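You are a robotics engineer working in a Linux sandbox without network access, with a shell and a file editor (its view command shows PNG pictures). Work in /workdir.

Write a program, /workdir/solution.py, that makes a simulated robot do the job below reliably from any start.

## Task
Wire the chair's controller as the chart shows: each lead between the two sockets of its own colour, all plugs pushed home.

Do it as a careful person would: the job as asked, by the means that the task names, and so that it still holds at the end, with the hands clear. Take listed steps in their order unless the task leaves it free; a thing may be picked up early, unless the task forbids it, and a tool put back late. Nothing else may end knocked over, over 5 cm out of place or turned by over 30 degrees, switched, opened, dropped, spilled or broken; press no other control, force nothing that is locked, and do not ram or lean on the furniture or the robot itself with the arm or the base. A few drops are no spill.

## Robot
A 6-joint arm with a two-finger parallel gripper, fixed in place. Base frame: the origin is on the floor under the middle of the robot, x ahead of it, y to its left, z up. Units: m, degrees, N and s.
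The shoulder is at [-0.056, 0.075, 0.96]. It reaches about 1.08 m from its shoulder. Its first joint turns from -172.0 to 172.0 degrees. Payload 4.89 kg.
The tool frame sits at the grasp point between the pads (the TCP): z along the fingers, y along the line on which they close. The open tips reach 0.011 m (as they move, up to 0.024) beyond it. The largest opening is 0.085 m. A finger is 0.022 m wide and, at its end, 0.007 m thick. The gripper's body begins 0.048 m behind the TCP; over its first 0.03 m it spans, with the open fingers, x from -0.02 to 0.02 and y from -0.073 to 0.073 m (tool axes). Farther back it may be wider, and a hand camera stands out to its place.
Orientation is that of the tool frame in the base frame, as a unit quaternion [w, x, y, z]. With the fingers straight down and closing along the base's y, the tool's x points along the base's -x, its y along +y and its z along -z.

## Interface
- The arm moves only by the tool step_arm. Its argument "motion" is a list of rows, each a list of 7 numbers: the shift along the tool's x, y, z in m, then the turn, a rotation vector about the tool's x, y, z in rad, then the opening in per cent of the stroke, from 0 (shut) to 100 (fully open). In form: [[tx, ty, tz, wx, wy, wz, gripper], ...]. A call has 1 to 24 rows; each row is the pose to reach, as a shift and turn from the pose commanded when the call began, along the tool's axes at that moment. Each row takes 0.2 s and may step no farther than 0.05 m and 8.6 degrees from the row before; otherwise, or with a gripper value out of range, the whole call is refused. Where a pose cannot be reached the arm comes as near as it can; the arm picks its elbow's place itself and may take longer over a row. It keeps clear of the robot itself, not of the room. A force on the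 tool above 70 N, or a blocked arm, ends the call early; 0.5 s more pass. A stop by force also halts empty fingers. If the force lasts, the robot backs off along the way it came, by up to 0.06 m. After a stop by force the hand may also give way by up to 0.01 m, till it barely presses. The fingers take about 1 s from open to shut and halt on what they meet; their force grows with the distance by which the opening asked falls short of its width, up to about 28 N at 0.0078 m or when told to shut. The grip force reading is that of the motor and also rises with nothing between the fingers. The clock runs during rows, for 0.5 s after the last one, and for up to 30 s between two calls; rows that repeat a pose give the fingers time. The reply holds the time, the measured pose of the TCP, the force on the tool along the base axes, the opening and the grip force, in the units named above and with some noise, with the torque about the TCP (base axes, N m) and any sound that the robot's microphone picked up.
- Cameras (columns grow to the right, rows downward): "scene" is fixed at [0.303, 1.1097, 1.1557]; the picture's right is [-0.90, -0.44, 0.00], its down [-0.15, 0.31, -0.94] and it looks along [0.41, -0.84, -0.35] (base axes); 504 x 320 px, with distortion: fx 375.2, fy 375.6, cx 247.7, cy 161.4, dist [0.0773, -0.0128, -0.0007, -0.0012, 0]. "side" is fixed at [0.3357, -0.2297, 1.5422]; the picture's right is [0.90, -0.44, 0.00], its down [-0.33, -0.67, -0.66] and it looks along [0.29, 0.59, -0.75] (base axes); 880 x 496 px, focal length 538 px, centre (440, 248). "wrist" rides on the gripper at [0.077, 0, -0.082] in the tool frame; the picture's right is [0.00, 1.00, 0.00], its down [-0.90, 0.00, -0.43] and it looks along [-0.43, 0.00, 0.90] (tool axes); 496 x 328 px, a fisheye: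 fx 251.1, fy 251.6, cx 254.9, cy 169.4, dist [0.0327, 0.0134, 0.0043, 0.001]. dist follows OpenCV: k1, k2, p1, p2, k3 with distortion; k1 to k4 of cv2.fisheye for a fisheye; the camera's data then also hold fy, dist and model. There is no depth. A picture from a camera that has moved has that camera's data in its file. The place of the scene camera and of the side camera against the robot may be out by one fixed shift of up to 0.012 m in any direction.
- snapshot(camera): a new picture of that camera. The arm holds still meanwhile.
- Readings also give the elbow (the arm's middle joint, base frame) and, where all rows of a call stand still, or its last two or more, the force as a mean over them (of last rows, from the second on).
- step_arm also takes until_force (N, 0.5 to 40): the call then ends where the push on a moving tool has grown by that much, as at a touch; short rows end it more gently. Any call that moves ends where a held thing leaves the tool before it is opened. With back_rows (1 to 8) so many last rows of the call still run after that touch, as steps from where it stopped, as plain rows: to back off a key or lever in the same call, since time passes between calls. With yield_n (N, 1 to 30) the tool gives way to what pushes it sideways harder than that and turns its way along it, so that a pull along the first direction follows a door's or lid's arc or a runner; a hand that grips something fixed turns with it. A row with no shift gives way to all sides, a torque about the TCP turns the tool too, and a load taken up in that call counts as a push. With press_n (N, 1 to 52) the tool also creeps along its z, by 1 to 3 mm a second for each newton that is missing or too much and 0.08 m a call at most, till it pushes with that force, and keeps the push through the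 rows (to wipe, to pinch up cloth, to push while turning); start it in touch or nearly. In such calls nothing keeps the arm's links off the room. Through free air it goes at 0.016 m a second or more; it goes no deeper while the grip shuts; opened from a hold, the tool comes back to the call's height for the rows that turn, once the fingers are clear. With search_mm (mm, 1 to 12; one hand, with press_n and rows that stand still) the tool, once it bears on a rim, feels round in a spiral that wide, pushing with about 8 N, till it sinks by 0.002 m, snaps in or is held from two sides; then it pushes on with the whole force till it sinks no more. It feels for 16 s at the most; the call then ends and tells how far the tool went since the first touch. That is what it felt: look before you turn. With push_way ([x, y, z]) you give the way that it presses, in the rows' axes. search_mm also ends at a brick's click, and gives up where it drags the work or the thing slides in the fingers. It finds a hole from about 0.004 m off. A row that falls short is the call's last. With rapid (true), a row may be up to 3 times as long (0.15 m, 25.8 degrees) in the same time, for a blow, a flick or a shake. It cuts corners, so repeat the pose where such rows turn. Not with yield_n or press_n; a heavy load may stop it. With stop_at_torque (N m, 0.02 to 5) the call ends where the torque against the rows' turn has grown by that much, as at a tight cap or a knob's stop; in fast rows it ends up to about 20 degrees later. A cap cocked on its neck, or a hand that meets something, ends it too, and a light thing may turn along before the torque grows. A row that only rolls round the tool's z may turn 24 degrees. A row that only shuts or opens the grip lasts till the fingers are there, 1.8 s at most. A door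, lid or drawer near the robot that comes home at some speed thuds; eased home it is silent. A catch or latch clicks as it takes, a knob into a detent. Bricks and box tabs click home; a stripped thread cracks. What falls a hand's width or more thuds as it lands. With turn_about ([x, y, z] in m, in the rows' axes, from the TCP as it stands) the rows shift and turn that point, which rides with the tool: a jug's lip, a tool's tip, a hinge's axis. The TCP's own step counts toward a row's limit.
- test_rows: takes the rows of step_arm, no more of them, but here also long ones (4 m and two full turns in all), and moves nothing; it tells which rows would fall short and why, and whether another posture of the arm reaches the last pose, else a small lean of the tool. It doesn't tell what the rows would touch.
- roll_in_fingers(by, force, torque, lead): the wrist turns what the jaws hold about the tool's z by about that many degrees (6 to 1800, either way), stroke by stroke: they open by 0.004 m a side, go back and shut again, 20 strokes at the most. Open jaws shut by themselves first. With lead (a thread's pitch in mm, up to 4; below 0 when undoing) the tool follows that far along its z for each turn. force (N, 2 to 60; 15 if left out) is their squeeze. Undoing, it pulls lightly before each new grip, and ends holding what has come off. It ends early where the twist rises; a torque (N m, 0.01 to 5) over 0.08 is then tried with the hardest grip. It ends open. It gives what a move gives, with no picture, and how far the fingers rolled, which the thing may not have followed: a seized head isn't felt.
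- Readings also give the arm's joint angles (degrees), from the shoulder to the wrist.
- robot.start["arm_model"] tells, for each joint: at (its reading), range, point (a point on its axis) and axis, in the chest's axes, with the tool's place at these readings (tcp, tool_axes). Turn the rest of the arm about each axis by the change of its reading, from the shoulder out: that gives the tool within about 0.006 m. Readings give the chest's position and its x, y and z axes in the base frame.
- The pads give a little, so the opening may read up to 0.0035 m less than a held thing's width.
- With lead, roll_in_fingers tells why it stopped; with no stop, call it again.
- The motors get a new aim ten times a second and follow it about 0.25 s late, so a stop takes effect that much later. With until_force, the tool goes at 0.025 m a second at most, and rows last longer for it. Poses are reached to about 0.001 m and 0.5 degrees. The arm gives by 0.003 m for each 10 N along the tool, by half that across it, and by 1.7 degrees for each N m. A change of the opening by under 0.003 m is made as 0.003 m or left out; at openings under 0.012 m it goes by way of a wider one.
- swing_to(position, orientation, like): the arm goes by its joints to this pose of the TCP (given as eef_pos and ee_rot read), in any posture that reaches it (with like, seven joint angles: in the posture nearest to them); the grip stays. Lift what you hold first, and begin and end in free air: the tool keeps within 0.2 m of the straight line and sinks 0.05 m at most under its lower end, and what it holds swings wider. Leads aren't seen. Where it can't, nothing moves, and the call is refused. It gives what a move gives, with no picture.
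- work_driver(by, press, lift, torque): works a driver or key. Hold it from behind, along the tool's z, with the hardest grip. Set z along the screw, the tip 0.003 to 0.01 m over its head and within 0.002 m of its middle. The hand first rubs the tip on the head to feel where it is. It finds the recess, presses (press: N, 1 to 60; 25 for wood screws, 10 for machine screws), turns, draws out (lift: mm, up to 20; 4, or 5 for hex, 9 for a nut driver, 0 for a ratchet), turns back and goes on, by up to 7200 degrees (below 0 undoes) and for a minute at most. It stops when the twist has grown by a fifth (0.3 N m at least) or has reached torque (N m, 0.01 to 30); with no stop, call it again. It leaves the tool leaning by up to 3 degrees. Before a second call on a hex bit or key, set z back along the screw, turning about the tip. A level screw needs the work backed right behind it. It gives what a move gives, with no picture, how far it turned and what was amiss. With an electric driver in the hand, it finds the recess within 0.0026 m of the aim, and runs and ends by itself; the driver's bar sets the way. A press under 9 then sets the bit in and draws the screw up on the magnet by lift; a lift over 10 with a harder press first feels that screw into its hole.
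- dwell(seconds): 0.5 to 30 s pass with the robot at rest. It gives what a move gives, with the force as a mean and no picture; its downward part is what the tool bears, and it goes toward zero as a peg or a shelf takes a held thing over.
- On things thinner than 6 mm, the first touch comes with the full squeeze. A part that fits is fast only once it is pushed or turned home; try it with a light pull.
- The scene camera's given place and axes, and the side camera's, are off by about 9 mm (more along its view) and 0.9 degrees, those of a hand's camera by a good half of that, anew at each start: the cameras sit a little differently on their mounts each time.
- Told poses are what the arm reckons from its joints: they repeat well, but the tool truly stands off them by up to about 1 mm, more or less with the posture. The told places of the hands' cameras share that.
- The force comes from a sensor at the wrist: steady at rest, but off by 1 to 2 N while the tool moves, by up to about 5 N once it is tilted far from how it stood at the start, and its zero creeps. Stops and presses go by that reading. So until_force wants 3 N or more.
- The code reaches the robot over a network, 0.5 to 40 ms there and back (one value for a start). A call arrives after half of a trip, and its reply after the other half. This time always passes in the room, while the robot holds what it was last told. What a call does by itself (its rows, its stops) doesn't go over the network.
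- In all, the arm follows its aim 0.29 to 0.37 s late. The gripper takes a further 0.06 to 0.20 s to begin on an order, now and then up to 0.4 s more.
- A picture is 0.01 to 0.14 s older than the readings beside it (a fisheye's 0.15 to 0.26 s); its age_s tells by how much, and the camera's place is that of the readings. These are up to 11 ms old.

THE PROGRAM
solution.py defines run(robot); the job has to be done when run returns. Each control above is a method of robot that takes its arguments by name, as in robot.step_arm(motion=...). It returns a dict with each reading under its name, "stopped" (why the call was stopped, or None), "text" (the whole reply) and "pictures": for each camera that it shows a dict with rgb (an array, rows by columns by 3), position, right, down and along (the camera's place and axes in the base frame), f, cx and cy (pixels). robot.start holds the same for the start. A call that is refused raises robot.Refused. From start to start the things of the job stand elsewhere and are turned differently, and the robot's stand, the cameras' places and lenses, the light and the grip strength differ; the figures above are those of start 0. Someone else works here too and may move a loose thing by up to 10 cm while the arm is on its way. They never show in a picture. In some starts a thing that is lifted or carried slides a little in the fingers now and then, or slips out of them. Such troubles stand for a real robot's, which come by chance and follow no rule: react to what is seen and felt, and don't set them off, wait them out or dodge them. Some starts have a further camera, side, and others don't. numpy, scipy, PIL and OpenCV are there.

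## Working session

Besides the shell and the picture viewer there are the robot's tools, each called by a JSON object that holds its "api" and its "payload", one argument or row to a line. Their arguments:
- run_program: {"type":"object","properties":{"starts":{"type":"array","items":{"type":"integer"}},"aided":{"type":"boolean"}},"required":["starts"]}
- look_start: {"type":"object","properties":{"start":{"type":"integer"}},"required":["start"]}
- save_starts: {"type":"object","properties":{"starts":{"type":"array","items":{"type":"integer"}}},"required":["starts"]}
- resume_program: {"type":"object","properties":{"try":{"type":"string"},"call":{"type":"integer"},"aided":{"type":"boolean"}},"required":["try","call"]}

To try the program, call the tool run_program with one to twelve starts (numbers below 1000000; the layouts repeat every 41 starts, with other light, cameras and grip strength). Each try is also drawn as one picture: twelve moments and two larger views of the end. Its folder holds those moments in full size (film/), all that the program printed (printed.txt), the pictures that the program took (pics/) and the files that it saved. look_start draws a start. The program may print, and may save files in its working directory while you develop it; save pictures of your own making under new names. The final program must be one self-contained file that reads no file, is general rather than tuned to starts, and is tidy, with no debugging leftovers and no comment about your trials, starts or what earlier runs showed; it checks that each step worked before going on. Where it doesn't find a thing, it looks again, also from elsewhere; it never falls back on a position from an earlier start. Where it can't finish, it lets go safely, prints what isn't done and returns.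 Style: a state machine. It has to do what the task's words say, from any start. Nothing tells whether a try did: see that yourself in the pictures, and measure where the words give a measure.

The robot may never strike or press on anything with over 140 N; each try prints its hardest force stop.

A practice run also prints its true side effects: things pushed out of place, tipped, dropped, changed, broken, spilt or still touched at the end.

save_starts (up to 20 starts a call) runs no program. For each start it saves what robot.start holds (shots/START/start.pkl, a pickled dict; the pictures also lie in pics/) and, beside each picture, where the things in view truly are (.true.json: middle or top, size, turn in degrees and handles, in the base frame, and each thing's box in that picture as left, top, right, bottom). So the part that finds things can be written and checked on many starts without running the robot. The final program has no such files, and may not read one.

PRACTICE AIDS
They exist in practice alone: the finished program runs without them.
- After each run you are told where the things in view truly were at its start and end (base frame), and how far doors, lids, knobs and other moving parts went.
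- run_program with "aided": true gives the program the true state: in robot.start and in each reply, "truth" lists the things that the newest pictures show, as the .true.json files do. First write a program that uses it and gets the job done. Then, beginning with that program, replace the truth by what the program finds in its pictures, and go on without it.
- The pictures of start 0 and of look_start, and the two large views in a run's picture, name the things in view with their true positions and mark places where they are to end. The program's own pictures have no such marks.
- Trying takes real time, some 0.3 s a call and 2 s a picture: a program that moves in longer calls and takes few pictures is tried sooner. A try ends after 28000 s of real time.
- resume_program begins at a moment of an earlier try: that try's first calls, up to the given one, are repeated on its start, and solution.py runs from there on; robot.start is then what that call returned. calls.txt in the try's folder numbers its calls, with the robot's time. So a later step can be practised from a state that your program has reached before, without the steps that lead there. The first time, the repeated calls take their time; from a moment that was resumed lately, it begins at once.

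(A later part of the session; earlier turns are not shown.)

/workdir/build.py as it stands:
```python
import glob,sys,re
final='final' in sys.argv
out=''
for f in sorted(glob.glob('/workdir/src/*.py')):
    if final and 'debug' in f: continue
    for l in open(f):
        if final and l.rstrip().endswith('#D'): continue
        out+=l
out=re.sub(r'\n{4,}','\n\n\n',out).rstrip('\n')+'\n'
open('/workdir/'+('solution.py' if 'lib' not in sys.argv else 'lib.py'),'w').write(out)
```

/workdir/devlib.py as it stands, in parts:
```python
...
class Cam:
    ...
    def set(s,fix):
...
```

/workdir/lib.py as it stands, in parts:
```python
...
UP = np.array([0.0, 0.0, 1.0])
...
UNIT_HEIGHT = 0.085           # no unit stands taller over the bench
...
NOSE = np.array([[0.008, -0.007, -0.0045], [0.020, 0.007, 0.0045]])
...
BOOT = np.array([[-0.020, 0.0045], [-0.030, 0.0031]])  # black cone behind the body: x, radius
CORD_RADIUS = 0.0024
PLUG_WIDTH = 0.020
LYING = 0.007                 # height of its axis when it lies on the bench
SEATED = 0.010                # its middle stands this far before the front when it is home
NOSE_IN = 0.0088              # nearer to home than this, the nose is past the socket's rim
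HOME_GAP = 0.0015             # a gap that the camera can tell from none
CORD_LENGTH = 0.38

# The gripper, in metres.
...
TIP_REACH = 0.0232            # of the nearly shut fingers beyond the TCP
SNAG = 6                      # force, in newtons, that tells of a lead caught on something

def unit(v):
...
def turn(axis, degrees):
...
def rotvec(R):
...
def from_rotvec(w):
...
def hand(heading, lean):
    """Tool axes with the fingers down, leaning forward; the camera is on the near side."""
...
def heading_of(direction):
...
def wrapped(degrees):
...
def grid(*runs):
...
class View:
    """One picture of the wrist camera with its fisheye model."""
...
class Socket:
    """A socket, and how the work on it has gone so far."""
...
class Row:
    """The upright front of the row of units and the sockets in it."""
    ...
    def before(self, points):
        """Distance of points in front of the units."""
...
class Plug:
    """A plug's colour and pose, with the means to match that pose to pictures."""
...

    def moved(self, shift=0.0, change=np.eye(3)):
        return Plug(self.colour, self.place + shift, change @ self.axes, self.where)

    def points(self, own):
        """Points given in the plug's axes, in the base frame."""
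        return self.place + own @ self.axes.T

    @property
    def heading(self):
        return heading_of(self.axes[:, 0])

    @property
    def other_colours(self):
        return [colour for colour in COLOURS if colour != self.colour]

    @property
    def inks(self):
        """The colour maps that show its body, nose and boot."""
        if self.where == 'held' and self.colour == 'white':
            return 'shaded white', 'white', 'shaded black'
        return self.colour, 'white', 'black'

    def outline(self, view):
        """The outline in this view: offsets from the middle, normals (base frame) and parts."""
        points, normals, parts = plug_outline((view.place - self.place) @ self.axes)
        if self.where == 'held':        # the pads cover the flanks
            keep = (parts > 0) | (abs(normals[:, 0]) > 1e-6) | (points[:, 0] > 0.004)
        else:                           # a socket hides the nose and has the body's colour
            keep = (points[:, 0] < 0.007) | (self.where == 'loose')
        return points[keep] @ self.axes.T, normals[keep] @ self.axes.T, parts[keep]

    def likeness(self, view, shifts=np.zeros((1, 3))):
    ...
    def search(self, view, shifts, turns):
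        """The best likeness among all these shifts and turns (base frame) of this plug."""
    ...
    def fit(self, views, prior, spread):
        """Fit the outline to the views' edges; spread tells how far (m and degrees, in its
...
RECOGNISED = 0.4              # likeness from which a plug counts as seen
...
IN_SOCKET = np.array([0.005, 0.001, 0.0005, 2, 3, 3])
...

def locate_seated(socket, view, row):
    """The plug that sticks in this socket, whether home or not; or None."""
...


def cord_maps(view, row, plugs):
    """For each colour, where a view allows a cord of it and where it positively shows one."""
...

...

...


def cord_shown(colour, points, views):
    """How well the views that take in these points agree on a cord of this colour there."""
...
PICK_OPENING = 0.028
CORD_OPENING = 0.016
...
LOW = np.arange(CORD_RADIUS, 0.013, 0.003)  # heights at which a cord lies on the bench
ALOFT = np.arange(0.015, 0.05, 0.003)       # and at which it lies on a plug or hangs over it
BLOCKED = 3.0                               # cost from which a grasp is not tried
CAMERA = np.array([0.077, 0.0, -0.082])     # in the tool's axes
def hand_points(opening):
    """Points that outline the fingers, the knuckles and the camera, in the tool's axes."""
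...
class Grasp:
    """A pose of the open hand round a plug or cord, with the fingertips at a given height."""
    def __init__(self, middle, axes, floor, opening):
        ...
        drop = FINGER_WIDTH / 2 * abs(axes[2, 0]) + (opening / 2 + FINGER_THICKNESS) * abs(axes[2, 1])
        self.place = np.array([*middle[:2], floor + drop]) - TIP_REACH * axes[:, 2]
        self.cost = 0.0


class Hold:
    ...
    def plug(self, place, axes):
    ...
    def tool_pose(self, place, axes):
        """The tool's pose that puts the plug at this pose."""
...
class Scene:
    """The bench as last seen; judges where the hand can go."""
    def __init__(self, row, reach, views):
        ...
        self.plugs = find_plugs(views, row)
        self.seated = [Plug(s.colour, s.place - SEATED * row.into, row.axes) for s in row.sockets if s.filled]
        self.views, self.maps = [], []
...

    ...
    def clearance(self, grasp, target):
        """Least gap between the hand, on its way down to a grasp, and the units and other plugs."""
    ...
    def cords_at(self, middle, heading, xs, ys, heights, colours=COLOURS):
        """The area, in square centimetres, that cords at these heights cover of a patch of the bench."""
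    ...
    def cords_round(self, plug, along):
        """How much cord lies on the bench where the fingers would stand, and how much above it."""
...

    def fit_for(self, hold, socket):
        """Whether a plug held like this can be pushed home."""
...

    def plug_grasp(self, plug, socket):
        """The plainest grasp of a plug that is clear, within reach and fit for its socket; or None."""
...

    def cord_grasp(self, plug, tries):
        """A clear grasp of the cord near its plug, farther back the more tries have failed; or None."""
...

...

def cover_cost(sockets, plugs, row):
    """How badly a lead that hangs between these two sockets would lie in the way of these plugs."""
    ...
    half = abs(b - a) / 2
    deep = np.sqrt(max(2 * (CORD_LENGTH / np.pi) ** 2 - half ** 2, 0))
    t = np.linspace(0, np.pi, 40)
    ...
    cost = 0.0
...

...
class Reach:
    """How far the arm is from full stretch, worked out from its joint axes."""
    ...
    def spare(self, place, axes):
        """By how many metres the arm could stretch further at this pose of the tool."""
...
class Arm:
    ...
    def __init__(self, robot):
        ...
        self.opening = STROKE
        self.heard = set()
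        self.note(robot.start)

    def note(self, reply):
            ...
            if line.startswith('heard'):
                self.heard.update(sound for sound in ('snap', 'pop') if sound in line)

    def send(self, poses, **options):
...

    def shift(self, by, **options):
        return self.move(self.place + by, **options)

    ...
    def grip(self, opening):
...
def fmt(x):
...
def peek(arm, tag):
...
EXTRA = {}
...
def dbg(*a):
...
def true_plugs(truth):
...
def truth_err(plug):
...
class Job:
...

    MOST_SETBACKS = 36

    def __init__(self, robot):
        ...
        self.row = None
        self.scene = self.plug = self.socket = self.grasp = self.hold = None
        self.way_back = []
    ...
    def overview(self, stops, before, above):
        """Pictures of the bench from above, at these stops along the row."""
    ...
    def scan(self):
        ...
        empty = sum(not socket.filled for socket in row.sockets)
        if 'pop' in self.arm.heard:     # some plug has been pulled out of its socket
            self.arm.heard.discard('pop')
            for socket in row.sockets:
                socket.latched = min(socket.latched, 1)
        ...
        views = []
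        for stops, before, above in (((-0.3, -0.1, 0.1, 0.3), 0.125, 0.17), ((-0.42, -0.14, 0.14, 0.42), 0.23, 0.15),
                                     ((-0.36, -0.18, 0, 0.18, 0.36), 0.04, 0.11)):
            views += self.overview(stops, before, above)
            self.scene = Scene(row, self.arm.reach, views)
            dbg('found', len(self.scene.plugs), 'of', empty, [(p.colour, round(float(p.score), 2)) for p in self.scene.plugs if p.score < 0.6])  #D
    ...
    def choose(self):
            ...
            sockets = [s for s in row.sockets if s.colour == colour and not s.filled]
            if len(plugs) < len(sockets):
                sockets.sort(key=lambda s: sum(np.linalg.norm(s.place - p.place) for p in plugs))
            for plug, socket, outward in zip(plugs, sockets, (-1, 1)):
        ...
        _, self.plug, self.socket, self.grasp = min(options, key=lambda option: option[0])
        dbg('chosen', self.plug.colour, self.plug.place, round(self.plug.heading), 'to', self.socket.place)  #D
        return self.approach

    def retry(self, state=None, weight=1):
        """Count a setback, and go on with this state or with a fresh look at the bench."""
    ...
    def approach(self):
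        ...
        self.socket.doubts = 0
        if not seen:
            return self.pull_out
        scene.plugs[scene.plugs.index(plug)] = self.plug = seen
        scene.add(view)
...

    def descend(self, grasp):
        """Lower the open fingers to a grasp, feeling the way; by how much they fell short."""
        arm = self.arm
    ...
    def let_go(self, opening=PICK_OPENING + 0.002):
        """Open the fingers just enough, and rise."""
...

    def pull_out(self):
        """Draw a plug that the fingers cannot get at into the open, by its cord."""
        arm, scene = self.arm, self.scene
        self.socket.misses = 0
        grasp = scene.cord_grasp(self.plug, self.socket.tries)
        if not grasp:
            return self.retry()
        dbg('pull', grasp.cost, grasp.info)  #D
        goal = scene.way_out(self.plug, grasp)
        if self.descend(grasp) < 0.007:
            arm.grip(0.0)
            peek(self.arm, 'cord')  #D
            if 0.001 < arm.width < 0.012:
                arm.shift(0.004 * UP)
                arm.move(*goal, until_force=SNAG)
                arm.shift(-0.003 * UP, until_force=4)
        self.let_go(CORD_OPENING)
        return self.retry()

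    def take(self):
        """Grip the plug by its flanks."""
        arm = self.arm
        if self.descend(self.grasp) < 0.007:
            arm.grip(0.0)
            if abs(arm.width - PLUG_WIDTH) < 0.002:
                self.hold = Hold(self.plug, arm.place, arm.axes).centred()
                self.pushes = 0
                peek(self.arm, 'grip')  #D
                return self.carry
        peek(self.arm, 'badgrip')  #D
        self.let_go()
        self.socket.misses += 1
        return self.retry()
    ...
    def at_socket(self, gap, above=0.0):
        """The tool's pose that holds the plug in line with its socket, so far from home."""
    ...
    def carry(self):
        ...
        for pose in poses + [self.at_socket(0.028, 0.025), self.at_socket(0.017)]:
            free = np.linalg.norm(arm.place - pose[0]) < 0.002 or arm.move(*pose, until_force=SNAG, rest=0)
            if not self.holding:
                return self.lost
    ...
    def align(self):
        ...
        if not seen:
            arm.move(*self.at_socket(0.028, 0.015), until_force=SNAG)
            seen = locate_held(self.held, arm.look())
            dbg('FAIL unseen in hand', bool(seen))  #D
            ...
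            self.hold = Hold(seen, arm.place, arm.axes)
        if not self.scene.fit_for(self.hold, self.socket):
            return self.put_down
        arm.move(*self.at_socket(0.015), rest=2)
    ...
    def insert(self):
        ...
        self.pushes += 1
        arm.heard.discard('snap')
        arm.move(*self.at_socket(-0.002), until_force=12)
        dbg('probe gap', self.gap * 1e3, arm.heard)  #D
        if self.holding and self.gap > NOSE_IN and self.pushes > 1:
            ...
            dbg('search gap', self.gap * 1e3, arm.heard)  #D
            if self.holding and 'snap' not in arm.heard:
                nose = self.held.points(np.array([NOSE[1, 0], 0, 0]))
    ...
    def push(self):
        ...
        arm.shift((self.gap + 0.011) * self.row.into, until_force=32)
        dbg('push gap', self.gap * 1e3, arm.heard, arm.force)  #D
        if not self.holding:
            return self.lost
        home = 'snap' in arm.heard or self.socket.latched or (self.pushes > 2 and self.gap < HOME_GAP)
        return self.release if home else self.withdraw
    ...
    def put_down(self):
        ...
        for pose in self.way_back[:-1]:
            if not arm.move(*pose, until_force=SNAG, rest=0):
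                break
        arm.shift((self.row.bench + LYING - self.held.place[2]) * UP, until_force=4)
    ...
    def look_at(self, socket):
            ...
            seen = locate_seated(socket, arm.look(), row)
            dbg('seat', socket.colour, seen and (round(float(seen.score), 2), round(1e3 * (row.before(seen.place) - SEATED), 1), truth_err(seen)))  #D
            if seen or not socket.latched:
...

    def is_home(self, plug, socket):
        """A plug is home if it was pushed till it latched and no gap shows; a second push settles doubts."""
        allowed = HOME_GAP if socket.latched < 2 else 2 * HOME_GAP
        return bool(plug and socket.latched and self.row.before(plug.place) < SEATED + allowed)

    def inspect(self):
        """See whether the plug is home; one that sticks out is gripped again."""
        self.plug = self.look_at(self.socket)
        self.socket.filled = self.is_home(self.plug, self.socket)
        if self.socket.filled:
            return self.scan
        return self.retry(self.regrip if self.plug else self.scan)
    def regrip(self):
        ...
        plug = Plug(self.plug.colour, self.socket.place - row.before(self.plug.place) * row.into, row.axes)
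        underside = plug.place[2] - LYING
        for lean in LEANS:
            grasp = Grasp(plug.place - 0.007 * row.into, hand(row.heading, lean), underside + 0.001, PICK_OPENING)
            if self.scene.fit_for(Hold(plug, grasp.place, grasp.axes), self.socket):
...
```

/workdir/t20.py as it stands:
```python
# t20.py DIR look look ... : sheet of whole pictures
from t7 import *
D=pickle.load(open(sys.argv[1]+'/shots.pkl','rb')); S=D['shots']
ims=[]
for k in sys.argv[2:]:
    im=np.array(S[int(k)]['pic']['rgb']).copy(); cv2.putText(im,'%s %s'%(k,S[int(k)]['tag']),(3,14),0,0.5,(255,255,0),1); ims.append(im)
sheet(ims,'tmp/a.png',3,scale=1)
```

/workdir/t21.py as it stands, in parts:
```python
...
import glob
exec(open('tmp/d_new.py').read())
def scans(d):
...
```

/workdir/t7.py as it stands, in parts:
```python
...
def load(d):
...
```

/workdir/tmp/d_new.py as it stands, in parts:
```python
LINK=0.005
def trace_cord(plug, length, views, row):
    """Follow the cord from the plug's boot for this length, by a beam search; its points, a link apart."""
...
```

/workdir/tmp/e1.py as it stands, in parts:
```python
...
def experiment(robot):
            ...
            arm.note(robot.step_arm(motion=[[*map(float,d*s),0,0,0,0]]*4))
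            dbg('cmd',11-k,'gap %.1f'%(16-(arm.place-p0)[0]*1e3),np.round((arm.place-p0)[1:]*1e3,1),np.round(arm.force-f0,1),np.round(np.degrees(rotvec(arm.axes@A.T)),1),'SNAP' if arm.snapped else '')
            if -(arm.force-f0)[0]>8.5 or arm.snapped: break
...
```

View /workdir/tmp/a.png

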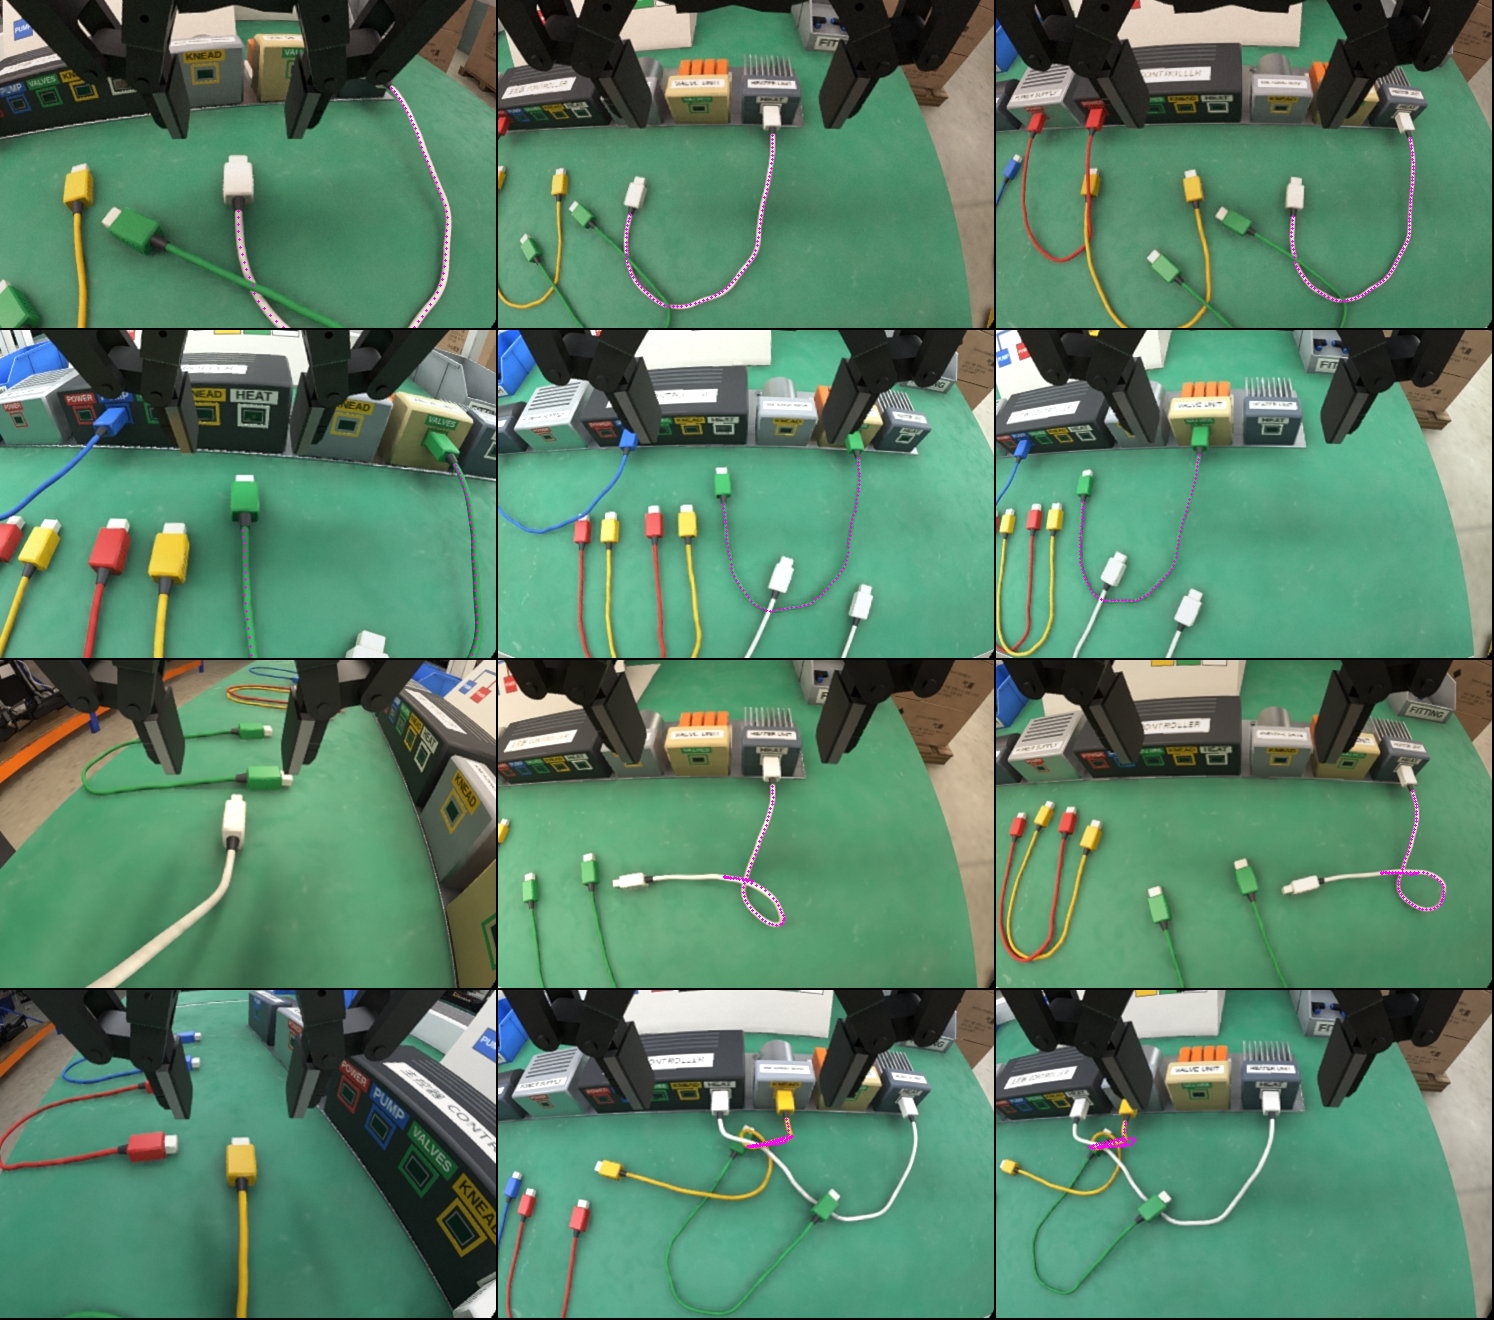

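```bash
cd /workdir && cp -r src tmp/src_014 && python3 - <<'EOF'
def sub(f,a,b):
    s=open(f).read(); assert s.count(a)==1,(f,a,s.count(a))
    open(f,'w').write(s.replace(a,b))
def cut(f,a,b,new):
    s=open(f).read(); i=s.index(a); j=s.index(b,i+1) if b else len(s)
    open(f,'w').write(s[:i]+new+s[j:])
a='src/a_base.py'; d='src/d_plugs.py'; e='src/e_grasp.py'; f='src/f_arm.py'; z='src/z_job.py'
sub(a,"CORD_LENGTH = 0.38\n","CORD_LENGTH = 0.39            # from boot to boot\n")
sub(a,"PLUG_WIDTH = 0.020\n","PLUG_WIDTH = 0.020\nPLUG_HEIGHT = 0.014\n")
sub(a,"SNAG = 6                      #","SNAG = 4.5                    #")
sub(a,"HOME_GAP = 0.0015             # a gap that the camera can tell from none\n","HOME_GAP = 0.0015             # a gap that the camera can tell from none\nHOME_SKEW = 4                 # and such a skew, in degrees\n")
new=open('tmp/d_new.py').read().split('\n',1)[1]
cut(d,'def trace_cord',None,"LINK = 0.005                  # step along a cord\n\n\n"+new+'''def plug_at_end(colour, cord):
    """The plug as it would sit on the first point of this cord."""
    ahead = unit(cord[0] - cord[4])
    left = unit(np.cross(UP, ahead))
    return Plug(colour, cord[0] - BOOT[1, 0] * ahead, np.array([ahead, left, np.cross(ahead, left)]).T)


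''')
cut(d,'def locate_seated','def cord_maps','''def seated_plug(socket, row, skew=0):
    """The plug of this socket when it is home, or skewed about its nose by so many degrees."""
    axes = turn('z', row.heading + skew)
    nose = socket.place + (NOSE[1, 0] - SEATED) * row.into
    return Plug(socket.colour, nose - NOSE[1, 0] * axes[:, 0], axes, 'seated')


def locate_seated(socket, view, row):
    """The plug that sticks in this socket, whether home or not; or None."""
    shifts = np.arange(-0.001, 0.013, 0.001)[:, None] * -row.into
    guesses = [seated_plug(socket, row, skew).search(view, shifts, [np.eye(3)]) for skew in (0, -7, 7)]
    straight, *skewed = (guess.fit([view], guess, IN_SOCKET) for guess in guesses)
    seen = max([straight] + [plug for plug in skewed if plug.score > straight.score + 0.05], key=lambda p: p.score)
    return seen if seen.score > RECOGNISED else None


''')
sub(e,"[Plug(s.colour, s.place - SEATED * row.into, row.axes) for s in row.sockets if s.filled]","[seated_plug(socket, row) for socket in row.sockets if socket.filled]")
sub(e,"2 * (CORD_LENGTH / np.pi) ** 2","2 * (0.975 * CORD_LENGTH / np.pi) ** 2")
cut(e,'    def fit_for','    def plug_grasp','''    def fit_for(self, hold, socket, spare=0.018):
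        """Whether a plug held like this can be pushed home, with so much reach to spare."""
        place, axes = hold.tool_pose(socket.place - SEATED * self.row.into, self.row.axes)
        points = place + hand_points(PLUG_WIDTH) @ axes.T
        return (self.reach.spare(place, axes) > spare
                and self.row.before(points[points[:, 2] < self.row.bench + UNIT_HEIGHT]).min() > 0.001)

''')
cut(e,'    def cord_grasp','def cover_cost','''    def cord_grasp(self, plug, cord, tries):
        """A clear grasp of the cord near its plug, farther back the more tries have failed; or None."""
        row, best = self.row, None
        patch = grid(np.arange(-0.012, 0.013, 0.003), np.arange(-0.008, 0.009, 0.002), (0,))
        for k in range(2, 25):
            point, ahead = cord[k], unit(cord[k - 2] - cord[k + 2])
            if abs(ahead[2]) > 0.75 or cord_shown(plug.colour, cord[None, k:k + 3], self.views).mean() < 0.5:
                continue
            heading, floor = heading_of(ahead), max(row.bench + 0.0006, point[2] - 0.014)
            heights = floor - row.bench + np.r_[LOW, ALOFT]
            beside = sum(self.cords_at(point, heading, (-0.013, 0.013), ys, heights)
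                         for ys in ((-0.017, -0.005), (0.007, 0.019)))
            between = sum(cord_shown(colour, point + patch[None] @ turn('z', heading).T, self.views).mean()
                          for colour in plug.other_colours if colour != 'white')
            between += 0.3 * self.cords_at(point, heading, (-0.013, 0.013), (-0.005, 0.006), heights,
                                           plug.other_colours)
            for lean, back in itertools.product((10, 0, 20, 30), (0, 180)):
                grasp = Grasp(point, hand(heading + back, lean), floor, CORD_OPENING)
                facing = abs(wrapped(heading + back - row.heading))
                if self.reach.spare(grasp.place, grasp.axes) > 0.004 and facing < 120:
                    grasp.cost = (4 * beside + 40 * between + abs(k - 3 - 4 * (tries % 3)) / 8 + abs(lean - 10) / 40
                                  + facing / 200 + max(0.003 - self.clearance(grasp, plug), 0) / 0.001)
                    grasp.to_plug = (k * LINK - BOOT[1, 0]) * unit(ahead * [1, 1, 0])
                    grasp.info = dict(k=k, lean=lean, back=back, z=round(float(point[2] - row.bench), 3), cords=round(float(beside), 2), between=round(float(between), 3))  #D
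                    if not best or grasp.cost < best.cost:
                        best = grasp
        return best

    def way_out(self, plug, grasp):
        """The hand's poses that take a plug, held by its cord, to where the fingers have room round it.

        The plug is hoisted nose down, so that other cords slide off it, and laid down farther back;
        one that points away from the units is turned toward them."""
        row = self.row
        anchors = [s.place for s in row.sockets if s.colour == plug.colour and s.filled]
        heading = heading_of(grasp.to_plug)
        facing = wrapped(heading - row.heading)
        left = turn('z', heading)[:, 1]

        def landing(move):
            return Grasp(grasp.tip + move[:3], turn('z', move[3]) @ grasp.axes, row.bench + 0.002, CORD_OPENING)

        def cost(move):
            shift, down = move[:3], landing(move)
            there = Plug(plug.colour, down.tip + turn('z', move[3]) @ grasp.to_plug, turn('z', heading + move[3]))
            low, high = self.cords_round(there, -0.005)
            near = [np.linalg.norm(p.place - there.place) for p in self.plugs if p is not plug]
            return (10 * high + 1.5 * low + 10 * np.linalg.norm(shift) + 8 * abs(shift @ left)
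                    + max(abs(facing + move[3]) - 60, 0) / 10 + abs(move[3]) / 60
                    + 100 * max(0.055 - min(near, default=1), 0)
                    + 100 * max(0.075 - row.before(there.place), row.before(there.place) - 0.23, 0)
                    + 100 * sum(max(np.linalg.norm(a - there.place) - 0.3, 0) for a in anchors)
                    + 500 * max(0.003 - self.clearance(down, plug), 0)
                    + 200 * max(0.01 - self.reach.spare(down.place, down.axes), 0))

        turns = [0] if abs(facing) < 60 else -np.sign(facing) * np.array([0, 35, 70])
        moves = grid((-0.04, -0.055, -0.07, -0.09, -0.11), np.arange(-0.06, 0.061, 0.015), (0,), turns)
        moves[:, :3] = moves[:, :3] @ turn('z', row.heading + np.clip(facing, -60, 60)).T
        move = min(moves, key=cost)
        dbg('way out', move)  #D
        way = []
        for share, height, tipped in ((0.3, HOIST, 0.5), (0.7, HOIST, 0.5)):
            for tip in np.linspace(tipped, -0.3, 9):
                axes = turn('z', share * move[3]) @ from_rotvec(tip * left) @ grasp.axes
                up = Grasp(grasp.tip + share * move[:3], axes, max(grasp.tip[2], row.bench + height), 0.0)
                if self.reach.spare(up.place, axes) > 0.01:
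                    break
            way.append(up)
        return [(pose.place, pose.axes) for pose in way + [landing(move)]]

    def way_over(self, plug, grasp):
        """The hand's pose that tips a plug, gripped where it lies on its side, past its balance."""
        poses = [Grasp(grasp.tip, from_rotvec(roll * plug.axes[:, 0]) @ grasp.axes, self.row.bench + 0.012, PICK_OPENING)
                 for roll in (-0.85, 0.85)]
        pose = max(poses, key=lambda p: min(self.reach.spare(p.place, p.axes), self.clearance(p, plug)))
        return pose.place, pose.axes


''')
sub(e,'''        self.place = np.array([*middle[:2], floor + drop]) - TIP_REACH * axes[:, 2]
        self.cost = 0.0
''','''        self.tip = np.array([*middle[:2], floor + drop])
        self.place = self.tip - TIP_REACH * axes[:, 2]
        self.cost = 0.0
        self.to_plug = None   # for a cord: where the plug will lie, from the fingertips
''')
sub(e,"BLOCKED = 3.0 ","HOIST = 0.07                                # how high a plug is lifted by its cord\nBLOCKED = 3.0 ")
sub(f,'''    def shift(self, by, **options):
''','''    def tow(self, place, axes):
        """Take a lead to a pose; False if it catches on the way.

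        The force reading drifts as the hand turns, so a wide turn is made in parts."""
        twist = rotvec(axes @ self.axes.T)
        if np.linalg.norm(twist) > 0.3:
            return self.tow((self.place + place) / 2, from_rotvec(twist / 2) @ self.axes) and self.tow(place, axes)
        free = self.move(place, axes, rest=0, until_force=SNAG)
        self.tugged |= not free
        return free

    def shift(self, by, **options):
''')
sub(f,'''        self.heard = set()
''','''        self.snapped = False  # a plug was heard to latch
        self.tugged = False   # a lead caught on something, or a plug was heard to pop out
''')
sub(f,'''                self.heard.update(sound for sound in ('snap', 'pop') if sound in line)
''','''                self.snapped |= 'snap' in line
                self.tugged |= 'pop' in line
''')
s=open(z).read()
s=s.replace("arm.heard.discard('snap')","arm.snapped = False").replace("'snap' not in arm.heard","not arm.snapped").replace("'snap' in arm.heard","arm.snapped").replace("arm.heard,","arm.snapped,").replace("arm.heard)","arm.snapped)")
open(z,'w').write(s)
sub(z,'''        if 'pop' in self.arm.heard:     # some plug has been pulled out of its socket
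            self.arm.heard.discard('pop')
''','''        if self.arm.tugged:             # plugs that were home may have come loose
            self.arm.tugged = False
''')
sub(z,'''        for stops, before, above in (((-0.3, -0.1, 0.1, 0.3), 0.125, 0.17), ((-0.42, -0.14, 0.14, 0.42), 0.23, 0.15),
                                     ((-0.36, -0.18, 0, 0.18, 0.36), 0.04, 0.11)):
            views += self.overview(stops, before, above)
''','''        for sweep in self.SWEEPS:
            views += self.overview(*sweep)
''')
sub(z,'''    MOST_SETBACKS = 36
''','''    MOST_SETBACKS = 40

    # Passes over the bench: the stops along the row, and how far before and above the sockets.
    SWEEPS = (((-0.3, -0.1, 0.1, 0.3), 0.125, 0.17),
              ((-0.42, -0.14, 0.14, 0.42), 0.23, 0.15),
              ((-0.36, -0.18, 0, 0.18, 0.36), 0.04, 0.11))
''')
sub(z,"self.scene = self.plug = self.socket = self.grasp = self.hold = None","self.scene = self.socket = self.plug = self.cord = self.grasp = self.hold = None")
sub(z,'''            if len(plugs) < len(sockets):
                sockets.sort''','''            if len(sockets) == 1 and not plugs:
                options.append((1.5 * rank + 0.7 * sockets[0].tries - BLOCKED, None, sockets[0], None))
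            if len(plugs) < len(sockets):
                sockets.sort''')
sub(z,'''        dbg('chosen', self.plug.colour, self.plug.place, round(self.plug.heading), 'to', self.socket.place)  #D
        return self.approach
''','''        dbg('chosen', self.socket.colour, self.plug and (fmt(self.plug.place), round(self.plug.heading)), 'to', self.socket.place)  #D
        return self.approach if self.plug else self.follow_cord
''')
sub(z,'''        if not seen:
            return self.pull_out
''','''        if not seen:
            return self.follow_cord if self.other_socket.filled else self.pull_out
''')
sub(z,'''    def descend(self, grasp):
''','''    @property
    def other_socket(self):
        return next(s for s in self.row.sockets if s.colour == self.socket.colour and s is not self.socket)

    def follow_cord(self):
        """Find a plug that cannot be made out by following the cord from the lead's seated end."""
        row = self.row
        if self.plug:
            self.scene = Scene(row, self.arm.reach, [view for sweep in self.SWEEPS for view in self.overview(*sweep)])
        self.cord = trace_cord(seated_plug(self.other_socket, row), CORD_LENGTH, self.scene.views, row)[::-1]
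        self.plug = plug_at_end(self.socket.colour, self.cord)
        self.scene.plugs = [plug for plug in self.scene.plugs if plug.colour != self.socket.colour]
        dbg('end of cord', self.plug.place, self.plug.axes[:, 0], truth_err(self.plug))  #D
        if np.linalg.norm(self.plug.place - self.socket.place) < 0.025:
            return self.retry(self.inspect)
        return self.hoist

    def descend(self, grasp):
''')
cut(z,'    def pull_out','    def take','''    def pull_out(self):
        """Find the cord of a plug that the fingers cannot get at."""
        self.cord = trace_cord(self.plug, 0.135, self.scene.views, self.row)
        return self.hoist

    def hoist(self):
        """Lift the plug by its cord and lay it down in the open."""
        arm, scene = self.arm, self.scene
        self.socket.misses = 0
        grasp = scene.cord_grasp(self.plug, self.cord, self.socket.tries)
        if not grasp:
            return self.retry()
        dbg('pull', grasp.cost, grasp.info)  #D
        way = scene.way_out(self.plug, grasp)
        if self.descend(grasp) < 0.007:
            arm.grip(0.0)
            peek(self.arm, 'cord')  #D
            if 0.001 < arm.width < 0.012 and not all(arm.tow(*pose) and seen_on_way(arm) for pose in way):  #D
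                arm.tow(grasp.place + 0.003 * UP, grasp.axes)  #D
            if 0:  #D
              if 0.001 < arm.width < 0.012 and not all(arm.tow(*pose) for pose in way):  #D
                arm.tow(grasp.place + 0.003 * UP, grasp.axes)  #D
        self.let_go(CORD_OPENING)
        return self.retry()

''')
cut(z,"            if 0.001 < arm.width < 0.012 and not all(arm.tow(*pose) and","        self.let_go(CORD_OPENING)",'''            if 0.001 < arm.width < 0.012:
                for pose in way:
                    if not arm.tow(*pose):
                        arm.tow(grasp.place + 0.003 * UP, grasp.axes)
                        break
                    peek(self.arm, 'hoist')  #D
''')
sub(z,'''                return self.carry
        peek''','''                return self.carry
            if abs(arm.width - PLUG_HEIGHT) < 0.002:
                return self.roll_over
        peek''')
sub(z,'''    @property
    def held(self):
''','''    def roll_over(self):
        """Tip a plug that lies on its side onto its face."""
        arm = self.arm
        arm.tow(arm.place + 0.02 * UP, arm.axes)
        arm.tow(*self.scene.way_over(self.plug, self.grasp))
        peek(self.arm, 'roll')  #D
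        arm.grip(PICK_OPENING)
        arm.shift(-0.03 * arm.axes[:, 2])
        self.let_go()
        self.socket.misses += 1
        return self.retry()

    @property
    def held(self):
''')
sub(z,"or arm.move(*pose, until_force=SNAG, rest=0)\n","or arm.tow(*pose)\n")
sub(z,"            if not arm.move(*pose, until_force=SNAG, rest=0):\n","            if not arm.tow(*pose):\n")
sub(z,"            arm.move(*self.at_socket(0.028, 0.015), until_force=SNAG)\n","            arm.tow(*self.at_socket(0.028, 0.015))\n")
sub(z,"        if not self.scene.fit_for(self.hold, self.socket):\n","        if not self.scene.fit_for(self.hold, self.socket, spare=0.009):\n")
cut(z,'    def is_home','    def inspect','''    def is_home(self, plug, socket):
        """A plug is home if it was pushed till it latched and shows neither gap nor skew.

        A second push settles doubts."""
        if not plug or not socket.latched:
            return False
        lenience = min(socket.latched, 2)
        return (abs(self.row.before(plug.place) - SEATED) < lenience * HOME_GAP
                and abs(plug.heading - self.row.heading) < lenience * HOME_SKEW)

''')
sub(z,"underside + 0.001, PICK_OPENING)","underside + 0.001, opening)")
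sub(z,"        underside = plug.place[2] - LYING\n","        underside = plug.place[2] - LYING\n        opening = PICK_OPENING + 0.0008 * min(abs(self.plug.heading - row.heading), 12)\n")
sub(z,"round(1e3 * (row.before(seen.place) - SEATED), 1), truth_err(seen)))","'gap', float(round(1e3 * (row.before(seen.place) - SEATED), 1)), round(seen.heading - row.heading, 1), truth_err(seen)))")
EOF
python3 build.py lib; cat > mkres.py <<'EOF'
# mkres.py RUN CALL [extra.py]: solution.py = lib + a Job that resumes after that call of that run, at scan
from t7 import *
d,call=sys.argv[1],int(sys.argv[2])
D=pickle.load(open('runs/'+d+'/shots.pkl','rb')); S=[s for s in D['shots'] if s['call']<=call+10]
T=[]
tops=[k for k,s in enumerate(S) if s['tag']=='top' and s['call']<=call+10][-4:]
T=sum([true_plugs(S[k]['truth']) for k in tops],[])
so=[(c,p.tolist(),bool(any(np.linalg.norm(t.place-p)<0.015 for t in T))) for c,p in D['extra']['row']['sockets']]
R=Reach(pickle.load(open('shots/1/start.pkl','rb')))
print([(c,f) for c,p,f in so])
code='''

def _reach(self, start):
    self.__dict__.update(%r); self.base = np.array(self.base)
Reach.__init__ = _reach
class Resumed(Job):
    def survey(self):
        self.row = Row(np.array(%r))
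        for c, p, f in %r:
            s = Socket(c, np.array(p)); s.filled = f; s.latched = int(f); self.row.sockets.append(s)
        self.arm.mount[:] = %r
        EXTRA['row'] = dict(places=self.row.places, sockets=[(s.colour, s.place) for s in self.row.sockets])
        return self.scan
Job = Resumed
'''%({k:np.asarray(v).tolist() for k,v in R.__dict__.items()},D['extra']['row']['places'].tolist(),so,S[-1]['mount'].tolist())
open('solution.py','w').write(open('lib.py').read()+code+(open(sys.argv[3]).read() if len(sys.argv)>3 else ''))
EOF
cat > t23.py <<'EOF'
# replay seat looks
from t7 import *
import glob
R=[]
for a in sys.argv[1:]:
  for d in sorted(glob.glob('runs/'+a)):
    D=pickle.load(open(d+'/shots.pkl','rb')); S=D['shots']
    row=Row(D['extra']['row']['places']); row.sockets=[Socket(c,p) for c,p in D['extra']['row']['sockets']]
    for k,s in enumerate(S):
        if s['tag']!='seat': continue
        so=min(row.sockets,key=lambda x:abs(x.place[1]-s['place'][1]-0.035*s['axes'][0,1]*-1)); T=[t for t in true_plugs(s['truth']) if np.linalg.norm(t.place-so.place)<0.025]
        if not T: continue
        f=locate_seated(so,View(s['pic'],s['mount']),row); t=T[0]
        tg=(round(t.place[0]/0.05)*0.05-t.place[0])*1e3; th=(t.heading+90)%180-90
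        if f: g,h=(row.before(f.place)-SEATED)*1e3,f.heading-row.heading; R.append([g-tg,h-th,f.score])
        if not f or abs(g)>1.5 or abs(h)>3 or abs(th)>2: print(d,k,so.colour,f and (round(f.score,2),round(g,1),round(h,1)),'true',round(tg,1),round(th))
R=np.array(R); print(len(R),R.mean(0).round(2),R.std(0).round(2))
EOF
python3 t23.py '014*' '012*' | sed 's/np.float..//g'; sed -n '310,314p' runs/014_start19/calls.txt | cut -c1-100
```

```text
runs/014_start19 17 yellow ((0.86), (1.8), -0.4) true 0.0 0
runs/014_start19 58 red ((0.88), (2.1), -0.1) true 1.0 0
runs/014_start19 111 green ((0.94), (1.8), -6.4) true 1.0 -7
runs/014_start19 112 green ((0.97), (2.0), -6.5) true 1.0 -7
runs/014_start19 116 green ((0.97), (2.5), 8.8) true 2.0 10
runs/014_start19 117 green ((0.94), (2.3), 9.0) true 2.0 10
runs/012_start9 94 green ((0.98), (2.3), -5.3) true 2.0 -7
runs/012_start9 95 green ((0.99), (2.3), -5.6) true 2.0 -7
324 [ 0.03 -0.01  0.83] [0.44 0.35 0.07]
310 479.8 s snapshot
311 483.9 s step_arm
312 485.2 s step_arm
313 485.3 s snapshot
314 487.6 s step_arm
```

```bash
cd /workdir && python3 mkres.py 014_start19 313
```

```text
[('white', True), ('green', True), ('yellow', True), ('white', False), ('yellow', True), ('green', True), ('blue', True), ('red', True), ('red', True), ('blue', True)]
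```

{"api": "resume_program", "payload": {
  "try": "014_start19",
  "call": 313,
  "aided": true
}}

```text
start 19: the program ran to its end; ended at 488 s after 3 calls; force stops 0; side effects: none; picture: runs/015_start19/film.png
truly, at the start (base frame, m): red lead middle [0.679, 0.468, 0.743]; red plug middle [0.805, 0.426, 0.747], turned -85.0 degrees; red plug middle [0.797, 0.529, 0.747], turned -85.0 degrees; blue lead middle [0.526, 0.506, 0.74]; blue plug middle [0.656, 0.478, 0.747], turned -80.0 degrees; blue plug middle [0.636, 0.58, 0.747], turned -80.0 degrees; yellow lead middle [0.632, 0.298, 0.743]; yellow plug middle [0.755, 0.347, 0.747], turned -92.0 degrees; yellow plug middle [0.752, 0.243, 0.747], turned -92.0 degrees; green lead middle [0.691, 0.137, 0.743]; green plug middle [0.814, 0.187, 0.747], turned -91.0 degrees; green plug middle [0.812, 0.083, 0.747], turned -91.0 degrees; white lead middle [0.591, 0.021, 0.744]; white plug middle [0.691, 0.108, 0.747], turned -71.0 degrees; white plug middle [0.723, 0.012, 0.747], turned -71.0 degrees
truly, at the end (base frame, m): red lead middle [0.73, 0.436, 0.76]; red plug middle [0.85, 0.385, 0.782], turned -90.0 degrees; red plug middle [0.85, 0.496, 0.781], turned -90.0 degrees; blue lead middle [0.754, 0.489, 0.77]; blue plug middle [0.85, 0.343, 0.782], turned -90.0 degrees; blue plug middle [0.85, 0.636, 0.782], turned -90.0 degrees; yellow lead middle [0.731, 0.198, 0.761]; yellow plug middle [0.85, 0.258, 0.782], turned -90.0 degrees; yellow plug middle [0.85, 0.135, 0.782], turned -90.0 degrees; green lead middle [0.746, 0.168, 0.765]; green plug middle [0.85, 0.301, 0.782], turned -90.0 degrees; green plug middle [0.85, 0.042, 0.782], turned -90.0 degrees; white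 lead middle [0.682, 0.008, 0.753]; white plug middle [0.72, 0.141, 0.747], turned -72.0 degrees; white plug middle [0.85, -0.05, 0.782], turned -90.0 degrees; air fitting middle [1.061, -0.171, 0.752], turned -89.0 degrees
CRASH
```

```bash
cd /workdir && tail -12 runs/015_start19/log.txt | cut -c1-200
```

```text
  File "solution.py", line 1173, in overview
    views.append(arm.look())
                 ~~~~~~~~^^
  File "solution.py", line 1039, in look
    log_look(self, reply, caller())  #D
    ~~~~~~~~^^^^^^^^^^^^^^^^^^^^^^^
  File "solution.py", line 1071, in log_look
    TRUTH[0] = (reply.get('truth') or []) + ((TRUTH[0] or []) if tag == 'top' and SHOTS[-1]['tag'] == 'top' else [])
                                                                                  ~~~~~^^^^
IndexError: list index out of range

real time 163
```

```bash
cd /workdir && sed -i "s/if tag == 'top' and SHOTS\[-1\]/if tag == 'top' and SHOTS and SHOTS[-1]/" src/y_debug.py && python3 build.py lib && python3 mkres.py 014_start19 313
```

```text
[('white', True), ('green', True), ('yellow', True), ('white', False), ('yellow', True), ('green', True), ('blue', True), ('red', True), ('red', True), ('blue', True)]
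```

{"api": "resume_program", "payload": {
  "try": "014_start19",
  "call": 313,
  "aided": true
}}

```text
start 19: the program ran to its end; ended at 596 s after 81 calls; force stops 0; side effects: none; picture: runs/016_start19/film.png
truly, at the start (base frame, m): red lead middle [0.679, 0.468, 0.743]; red plug middle [0.805, 0.426, 0.747], turned -85.0 degrees; red plug middle [0.797, 0.529, 0.747], turned -85.0 degrees; blue lead middle [0.526, 0.506, 0.74]; blue plug middle [0.656, 0.478, 0.747], turned -80.0 degrees; blue plug middle [0.636, 0.58, 0.747], turned -80.0 degrees; yellow lead middle [0.632, 0.298, 0.743]; yellow plug middle [0.755, 0.347, 0.747], turned -92.0 degrees; yellow plug middle [0.752, 0.243, 0.747], turned -92.0 degrees; green lead middle [0.691, 0.137, 0.743]; green plug middle [0.814, 0.187, 0.747], turned -91.0 degrees; green plug middle [0.812, 0.083, 0.747], turned -91.0 degrees; white lead middle [0.591, 0.021, 0.744]; white plug middle [0.691, 0.108, 0.747], turned -71.0 degrees; white plug middle [0.723, 0.012, 0.747], turned -71.0 degrees
truly, at the end (base frame, m): red lead middle [0.73, 0.436, 0.76]; red plug middle [0.85, 0.385, 0.782], turned -90.0 degrees; red plug middle [0.85, 0.496, 0.781], turned -90.0 degrees; blue lead middle [0.754, 0.489, 0.77]; blue plug middle [0.85, 0.343, 0.782], turned -90.0 degrees; blue plug middle [0.85, 0.636, 0.782], turned -90.0 degrees; yellow lead middle [0.731, 0.198, 0.76]; yellow plug middle [0.85, 0.258, 0.782], turned -90.0 degrees; yellow plug middle [0.85, 0.135, 0.782], turned -90.0 degrees; green lead middle [0.746, 0.172, 0.764]; green plug middle [0.85, 0.301, 0.782], turned -90.0 degrees; green plug middle [0.85, 0.042, 0.782], turned -90.0 degrees; white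 lead middle [0.747, 0.084, 0.767]; white plug middle [0.85, 0.216, 0.782], turned -90.0 degrees; white plug middle [0.85, -0.05, 0.782], turned -90.0 degrees
All leads are wired.
1 596
```

```bash
cd /workdir && sed -n '/STATE pull_out/,/STATE carry/p' runs/016_start19/log.txt | sed 's/stopped in row.*/STOP/' | cut -c1-150 | head -60
```

```text
STATE pull_out 500.3
STATE hoist 500.3
  # pull 0.1529 {'k': 3, 'lean': 10, 'back': 0, 'z': 0.007, 'cords': 0.0, 'between': 0.0}
  # way out [-0.0344 -0.0204  0.      0.    ]
    mv 13 t 504. [0.6762, 0.1239, 0.8265] err [ 0.3 -0.1  0.3] [ 0.1  0.  -0.2] F [1.  0.5 0.2] w 0.0158  
    mv 14 t 505.5 [0.6763, 0.1237, 0.818] err [ 0.4 -0.3 -0.6] [ 0.1  0.  -0.2] F [1.  0.4 0.4] w 0.0158  
    mv 15 t 508.6 [0.676, 0.124, 0.7654] err [0.1 0.  1.8] [-0.3 -0.1  0.3] F [0.7 0.8 4.2] w 0.0158 {'until_force': 5} 
  # short [0.0541 0.0104 1.8226]
    mv 16 t 510.3 [0.6758, 0.1242, 0.7653] err [-0.2  0.2 -0.1] [0. 0. 0.] F [0.4 1.3 3.1] w 0.004  
    look 5 cord call 17
    mv 18 t 512.5 [0.6759, 0.124, 0.7977] err [ 0.3  0.  -1.8] [0.1 0.1 0.2] F [ 0.9  0.5 -0.8] w 0.004 {'until_force': 4.5} 
    mv 19 t 514.6 [0.6753, 0.124, 0.8341] err [-0.2  0.3  0.4] [-0.1  0.3  0. ] F [ 0.6  0.8 -1. ] w 0.004 {'until_force': 4.5} 
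    look 6 hoist call 20
    mv 21 t 516. [0.6615, 0.1156, 0.8339] err [-0.2  0.1  0.2] [ 0.2 -0.3  0. ] F [ 0.2  0.9 -0.1] w 0.004 {'until_force': 4.5} 
    look 7 hoist call 22
    mv 23 t 518.2 [0.6517, 0.1095, 0.7999] err [ 0.2 -0.1  0.5] [-0.3  0.1 -0.2] F [0.7 0.2 0.2] w 0.004 {'until_force': 4.5} 
    mv 24 t 520.4 [0.6416, 0.1038, 0.7651] err [0.  0.3 0.1] [-0.1 -0.  -0.1] F [0.4 1.2 2.9] w 0.004 {'until_force': 4.5} 
    look 8 hoist call 25
    mv 26 t 522.1 [0.6414, 0.1031, 0.7653] err [-0.2 -0.7  0.2] [-0.1 -0.  -0. ] F [ 2.3 -0.8  2.7] w 0.0158  
    mv 27 t 523.8 [0.6413, 0.1026, 0.8147] err [-0.1 -0.5 -0.6] [ 0.1  0.  -0.1] F [ 0.9  0.6 -0.3] w 0.0158  
  # FAIL hoist white
STATE scan 523.8
    mv 28 t 525.2 [0.6412, 0.1034, 0.8655] err [-0.1  0.8 -0.6] [-0.1 -0.1 -0. ] F [0.9 0.6 0.2] w 0.0853  
    mv 29 t 527.1 [0.7375, -0.0065, 0.9502] err [ 1.3 -0.5 -0.3] [0.5 0.2 0.2] F [ 0.5  0.6 -0.3] w 0.0853  
    look 9 top call 30
    mv 31 t 529.2 [0.7349, 0.194, 0.9494] err [-0.7  0.  -1.1] [-0.2 -0.   0.2] F [ 0.5  0.  -0.3] w 0.0853  
    look 10 top call 32
    mv 33 t 531.4 [0.7354, 0.3938, 0.9502] err [ 0.3 -0.2 -0.3] [-0.2 -0.   0.2] F [0.2 0.4 0.5] w 0.0853  
    look 11 top call 34
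    mv 35 t 533.5 [0.7355, 0.5944, 0.9518] err [1.  0.4 1.3] [ 0.3  0.2 -0.3] F [0.3 0.6 0.1] w 0.0853  
    look 12 top call 36
  # found 1 of 1 []
STATE choose 533.5
  # option white [0.6738 0.1393 0.7452] 55 -2.3 {'along': -0.005, 'lean': 20, 'yaw': 0, 'roll': 0, 'low': 0.0, 'high': 0.0} err [ 1.2  2.3 -1.8][-0.  
  # chosen white ('[0.6738 0.1393 0.7452]', 55) to [0.8603 0.2182 0.7807]
STATE approach 533.5
    mv 37 t 537.9 [0.6597, 0.1186, 0.8662] err [-0.1 -0.4  1.1] [ 0.  -0.3  0.1] F [1.8 0.4 0.5] w 0.0504  
    mv 38 t 539.2 [0.6597, 0.1187, 0.8267] err [-0.1 -0.3 -0.4] [-0.2  0.2  0.1] F [1.4 0.4 0.4] w 0.0504  
    look 13 hover call 39
  # hover (0.84, '[0.6736 0.1372 0.748 ]', 'err [-0.6  1.3  1. ][2.2 1.9 0.6]')
  # grasp (np.float64(0.0), {'along': -0.005, 'lean': 20, 'yaw': 0, 'roll': 0, 'low': 0.0, 'high': 0.0})
STATE take 539.2
    mv 40 t 540.9 [0.6671, 0.1269, 0.8224] err [ 0.4 -0.2 -0.3] [ 0.  -0.3 -0.3] F [ 1.2 -0.1 -0. ] w 0.0284  
    mv 41 t 542.4 [0.6666, 0.1278, 0.8225] err [-0.1  0.7 -0.2] [-0.2  0.1 -0.3] F [ 1.2 -0.2  0.1] w 0.0284  
    mv 42 t 545.5 [0.6665, 0.1273, 0.7679] err [-0.2  0.2  0.2] [0.  0.3 0.1] F [ 1.7 -0.2  0.2] w 0.0284 {'until_force': 5} 
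  # short [-0.2161  0.1502  0.2376]
    mv 43 t 547.2 [0.6665, 0.1273, 0.7681] err [0.  0.  0.2] [0. 0. 0.] F [ 1.5 -0.1  0.5] w 0.0202  
    look 14 grip call 44
STATE carry 547.2
```

```bash
cd /workdir && python3 t20.py runs/016_start19 6 7 10; python3 mkres.py 014_start18 281
```

```text
[('white', True), ('green', True), ('yellow', True), ('white', True), ('yellow', True), ('green', False), ('blue', True), ('red', True), ('red', True), ('blue', True)]
```

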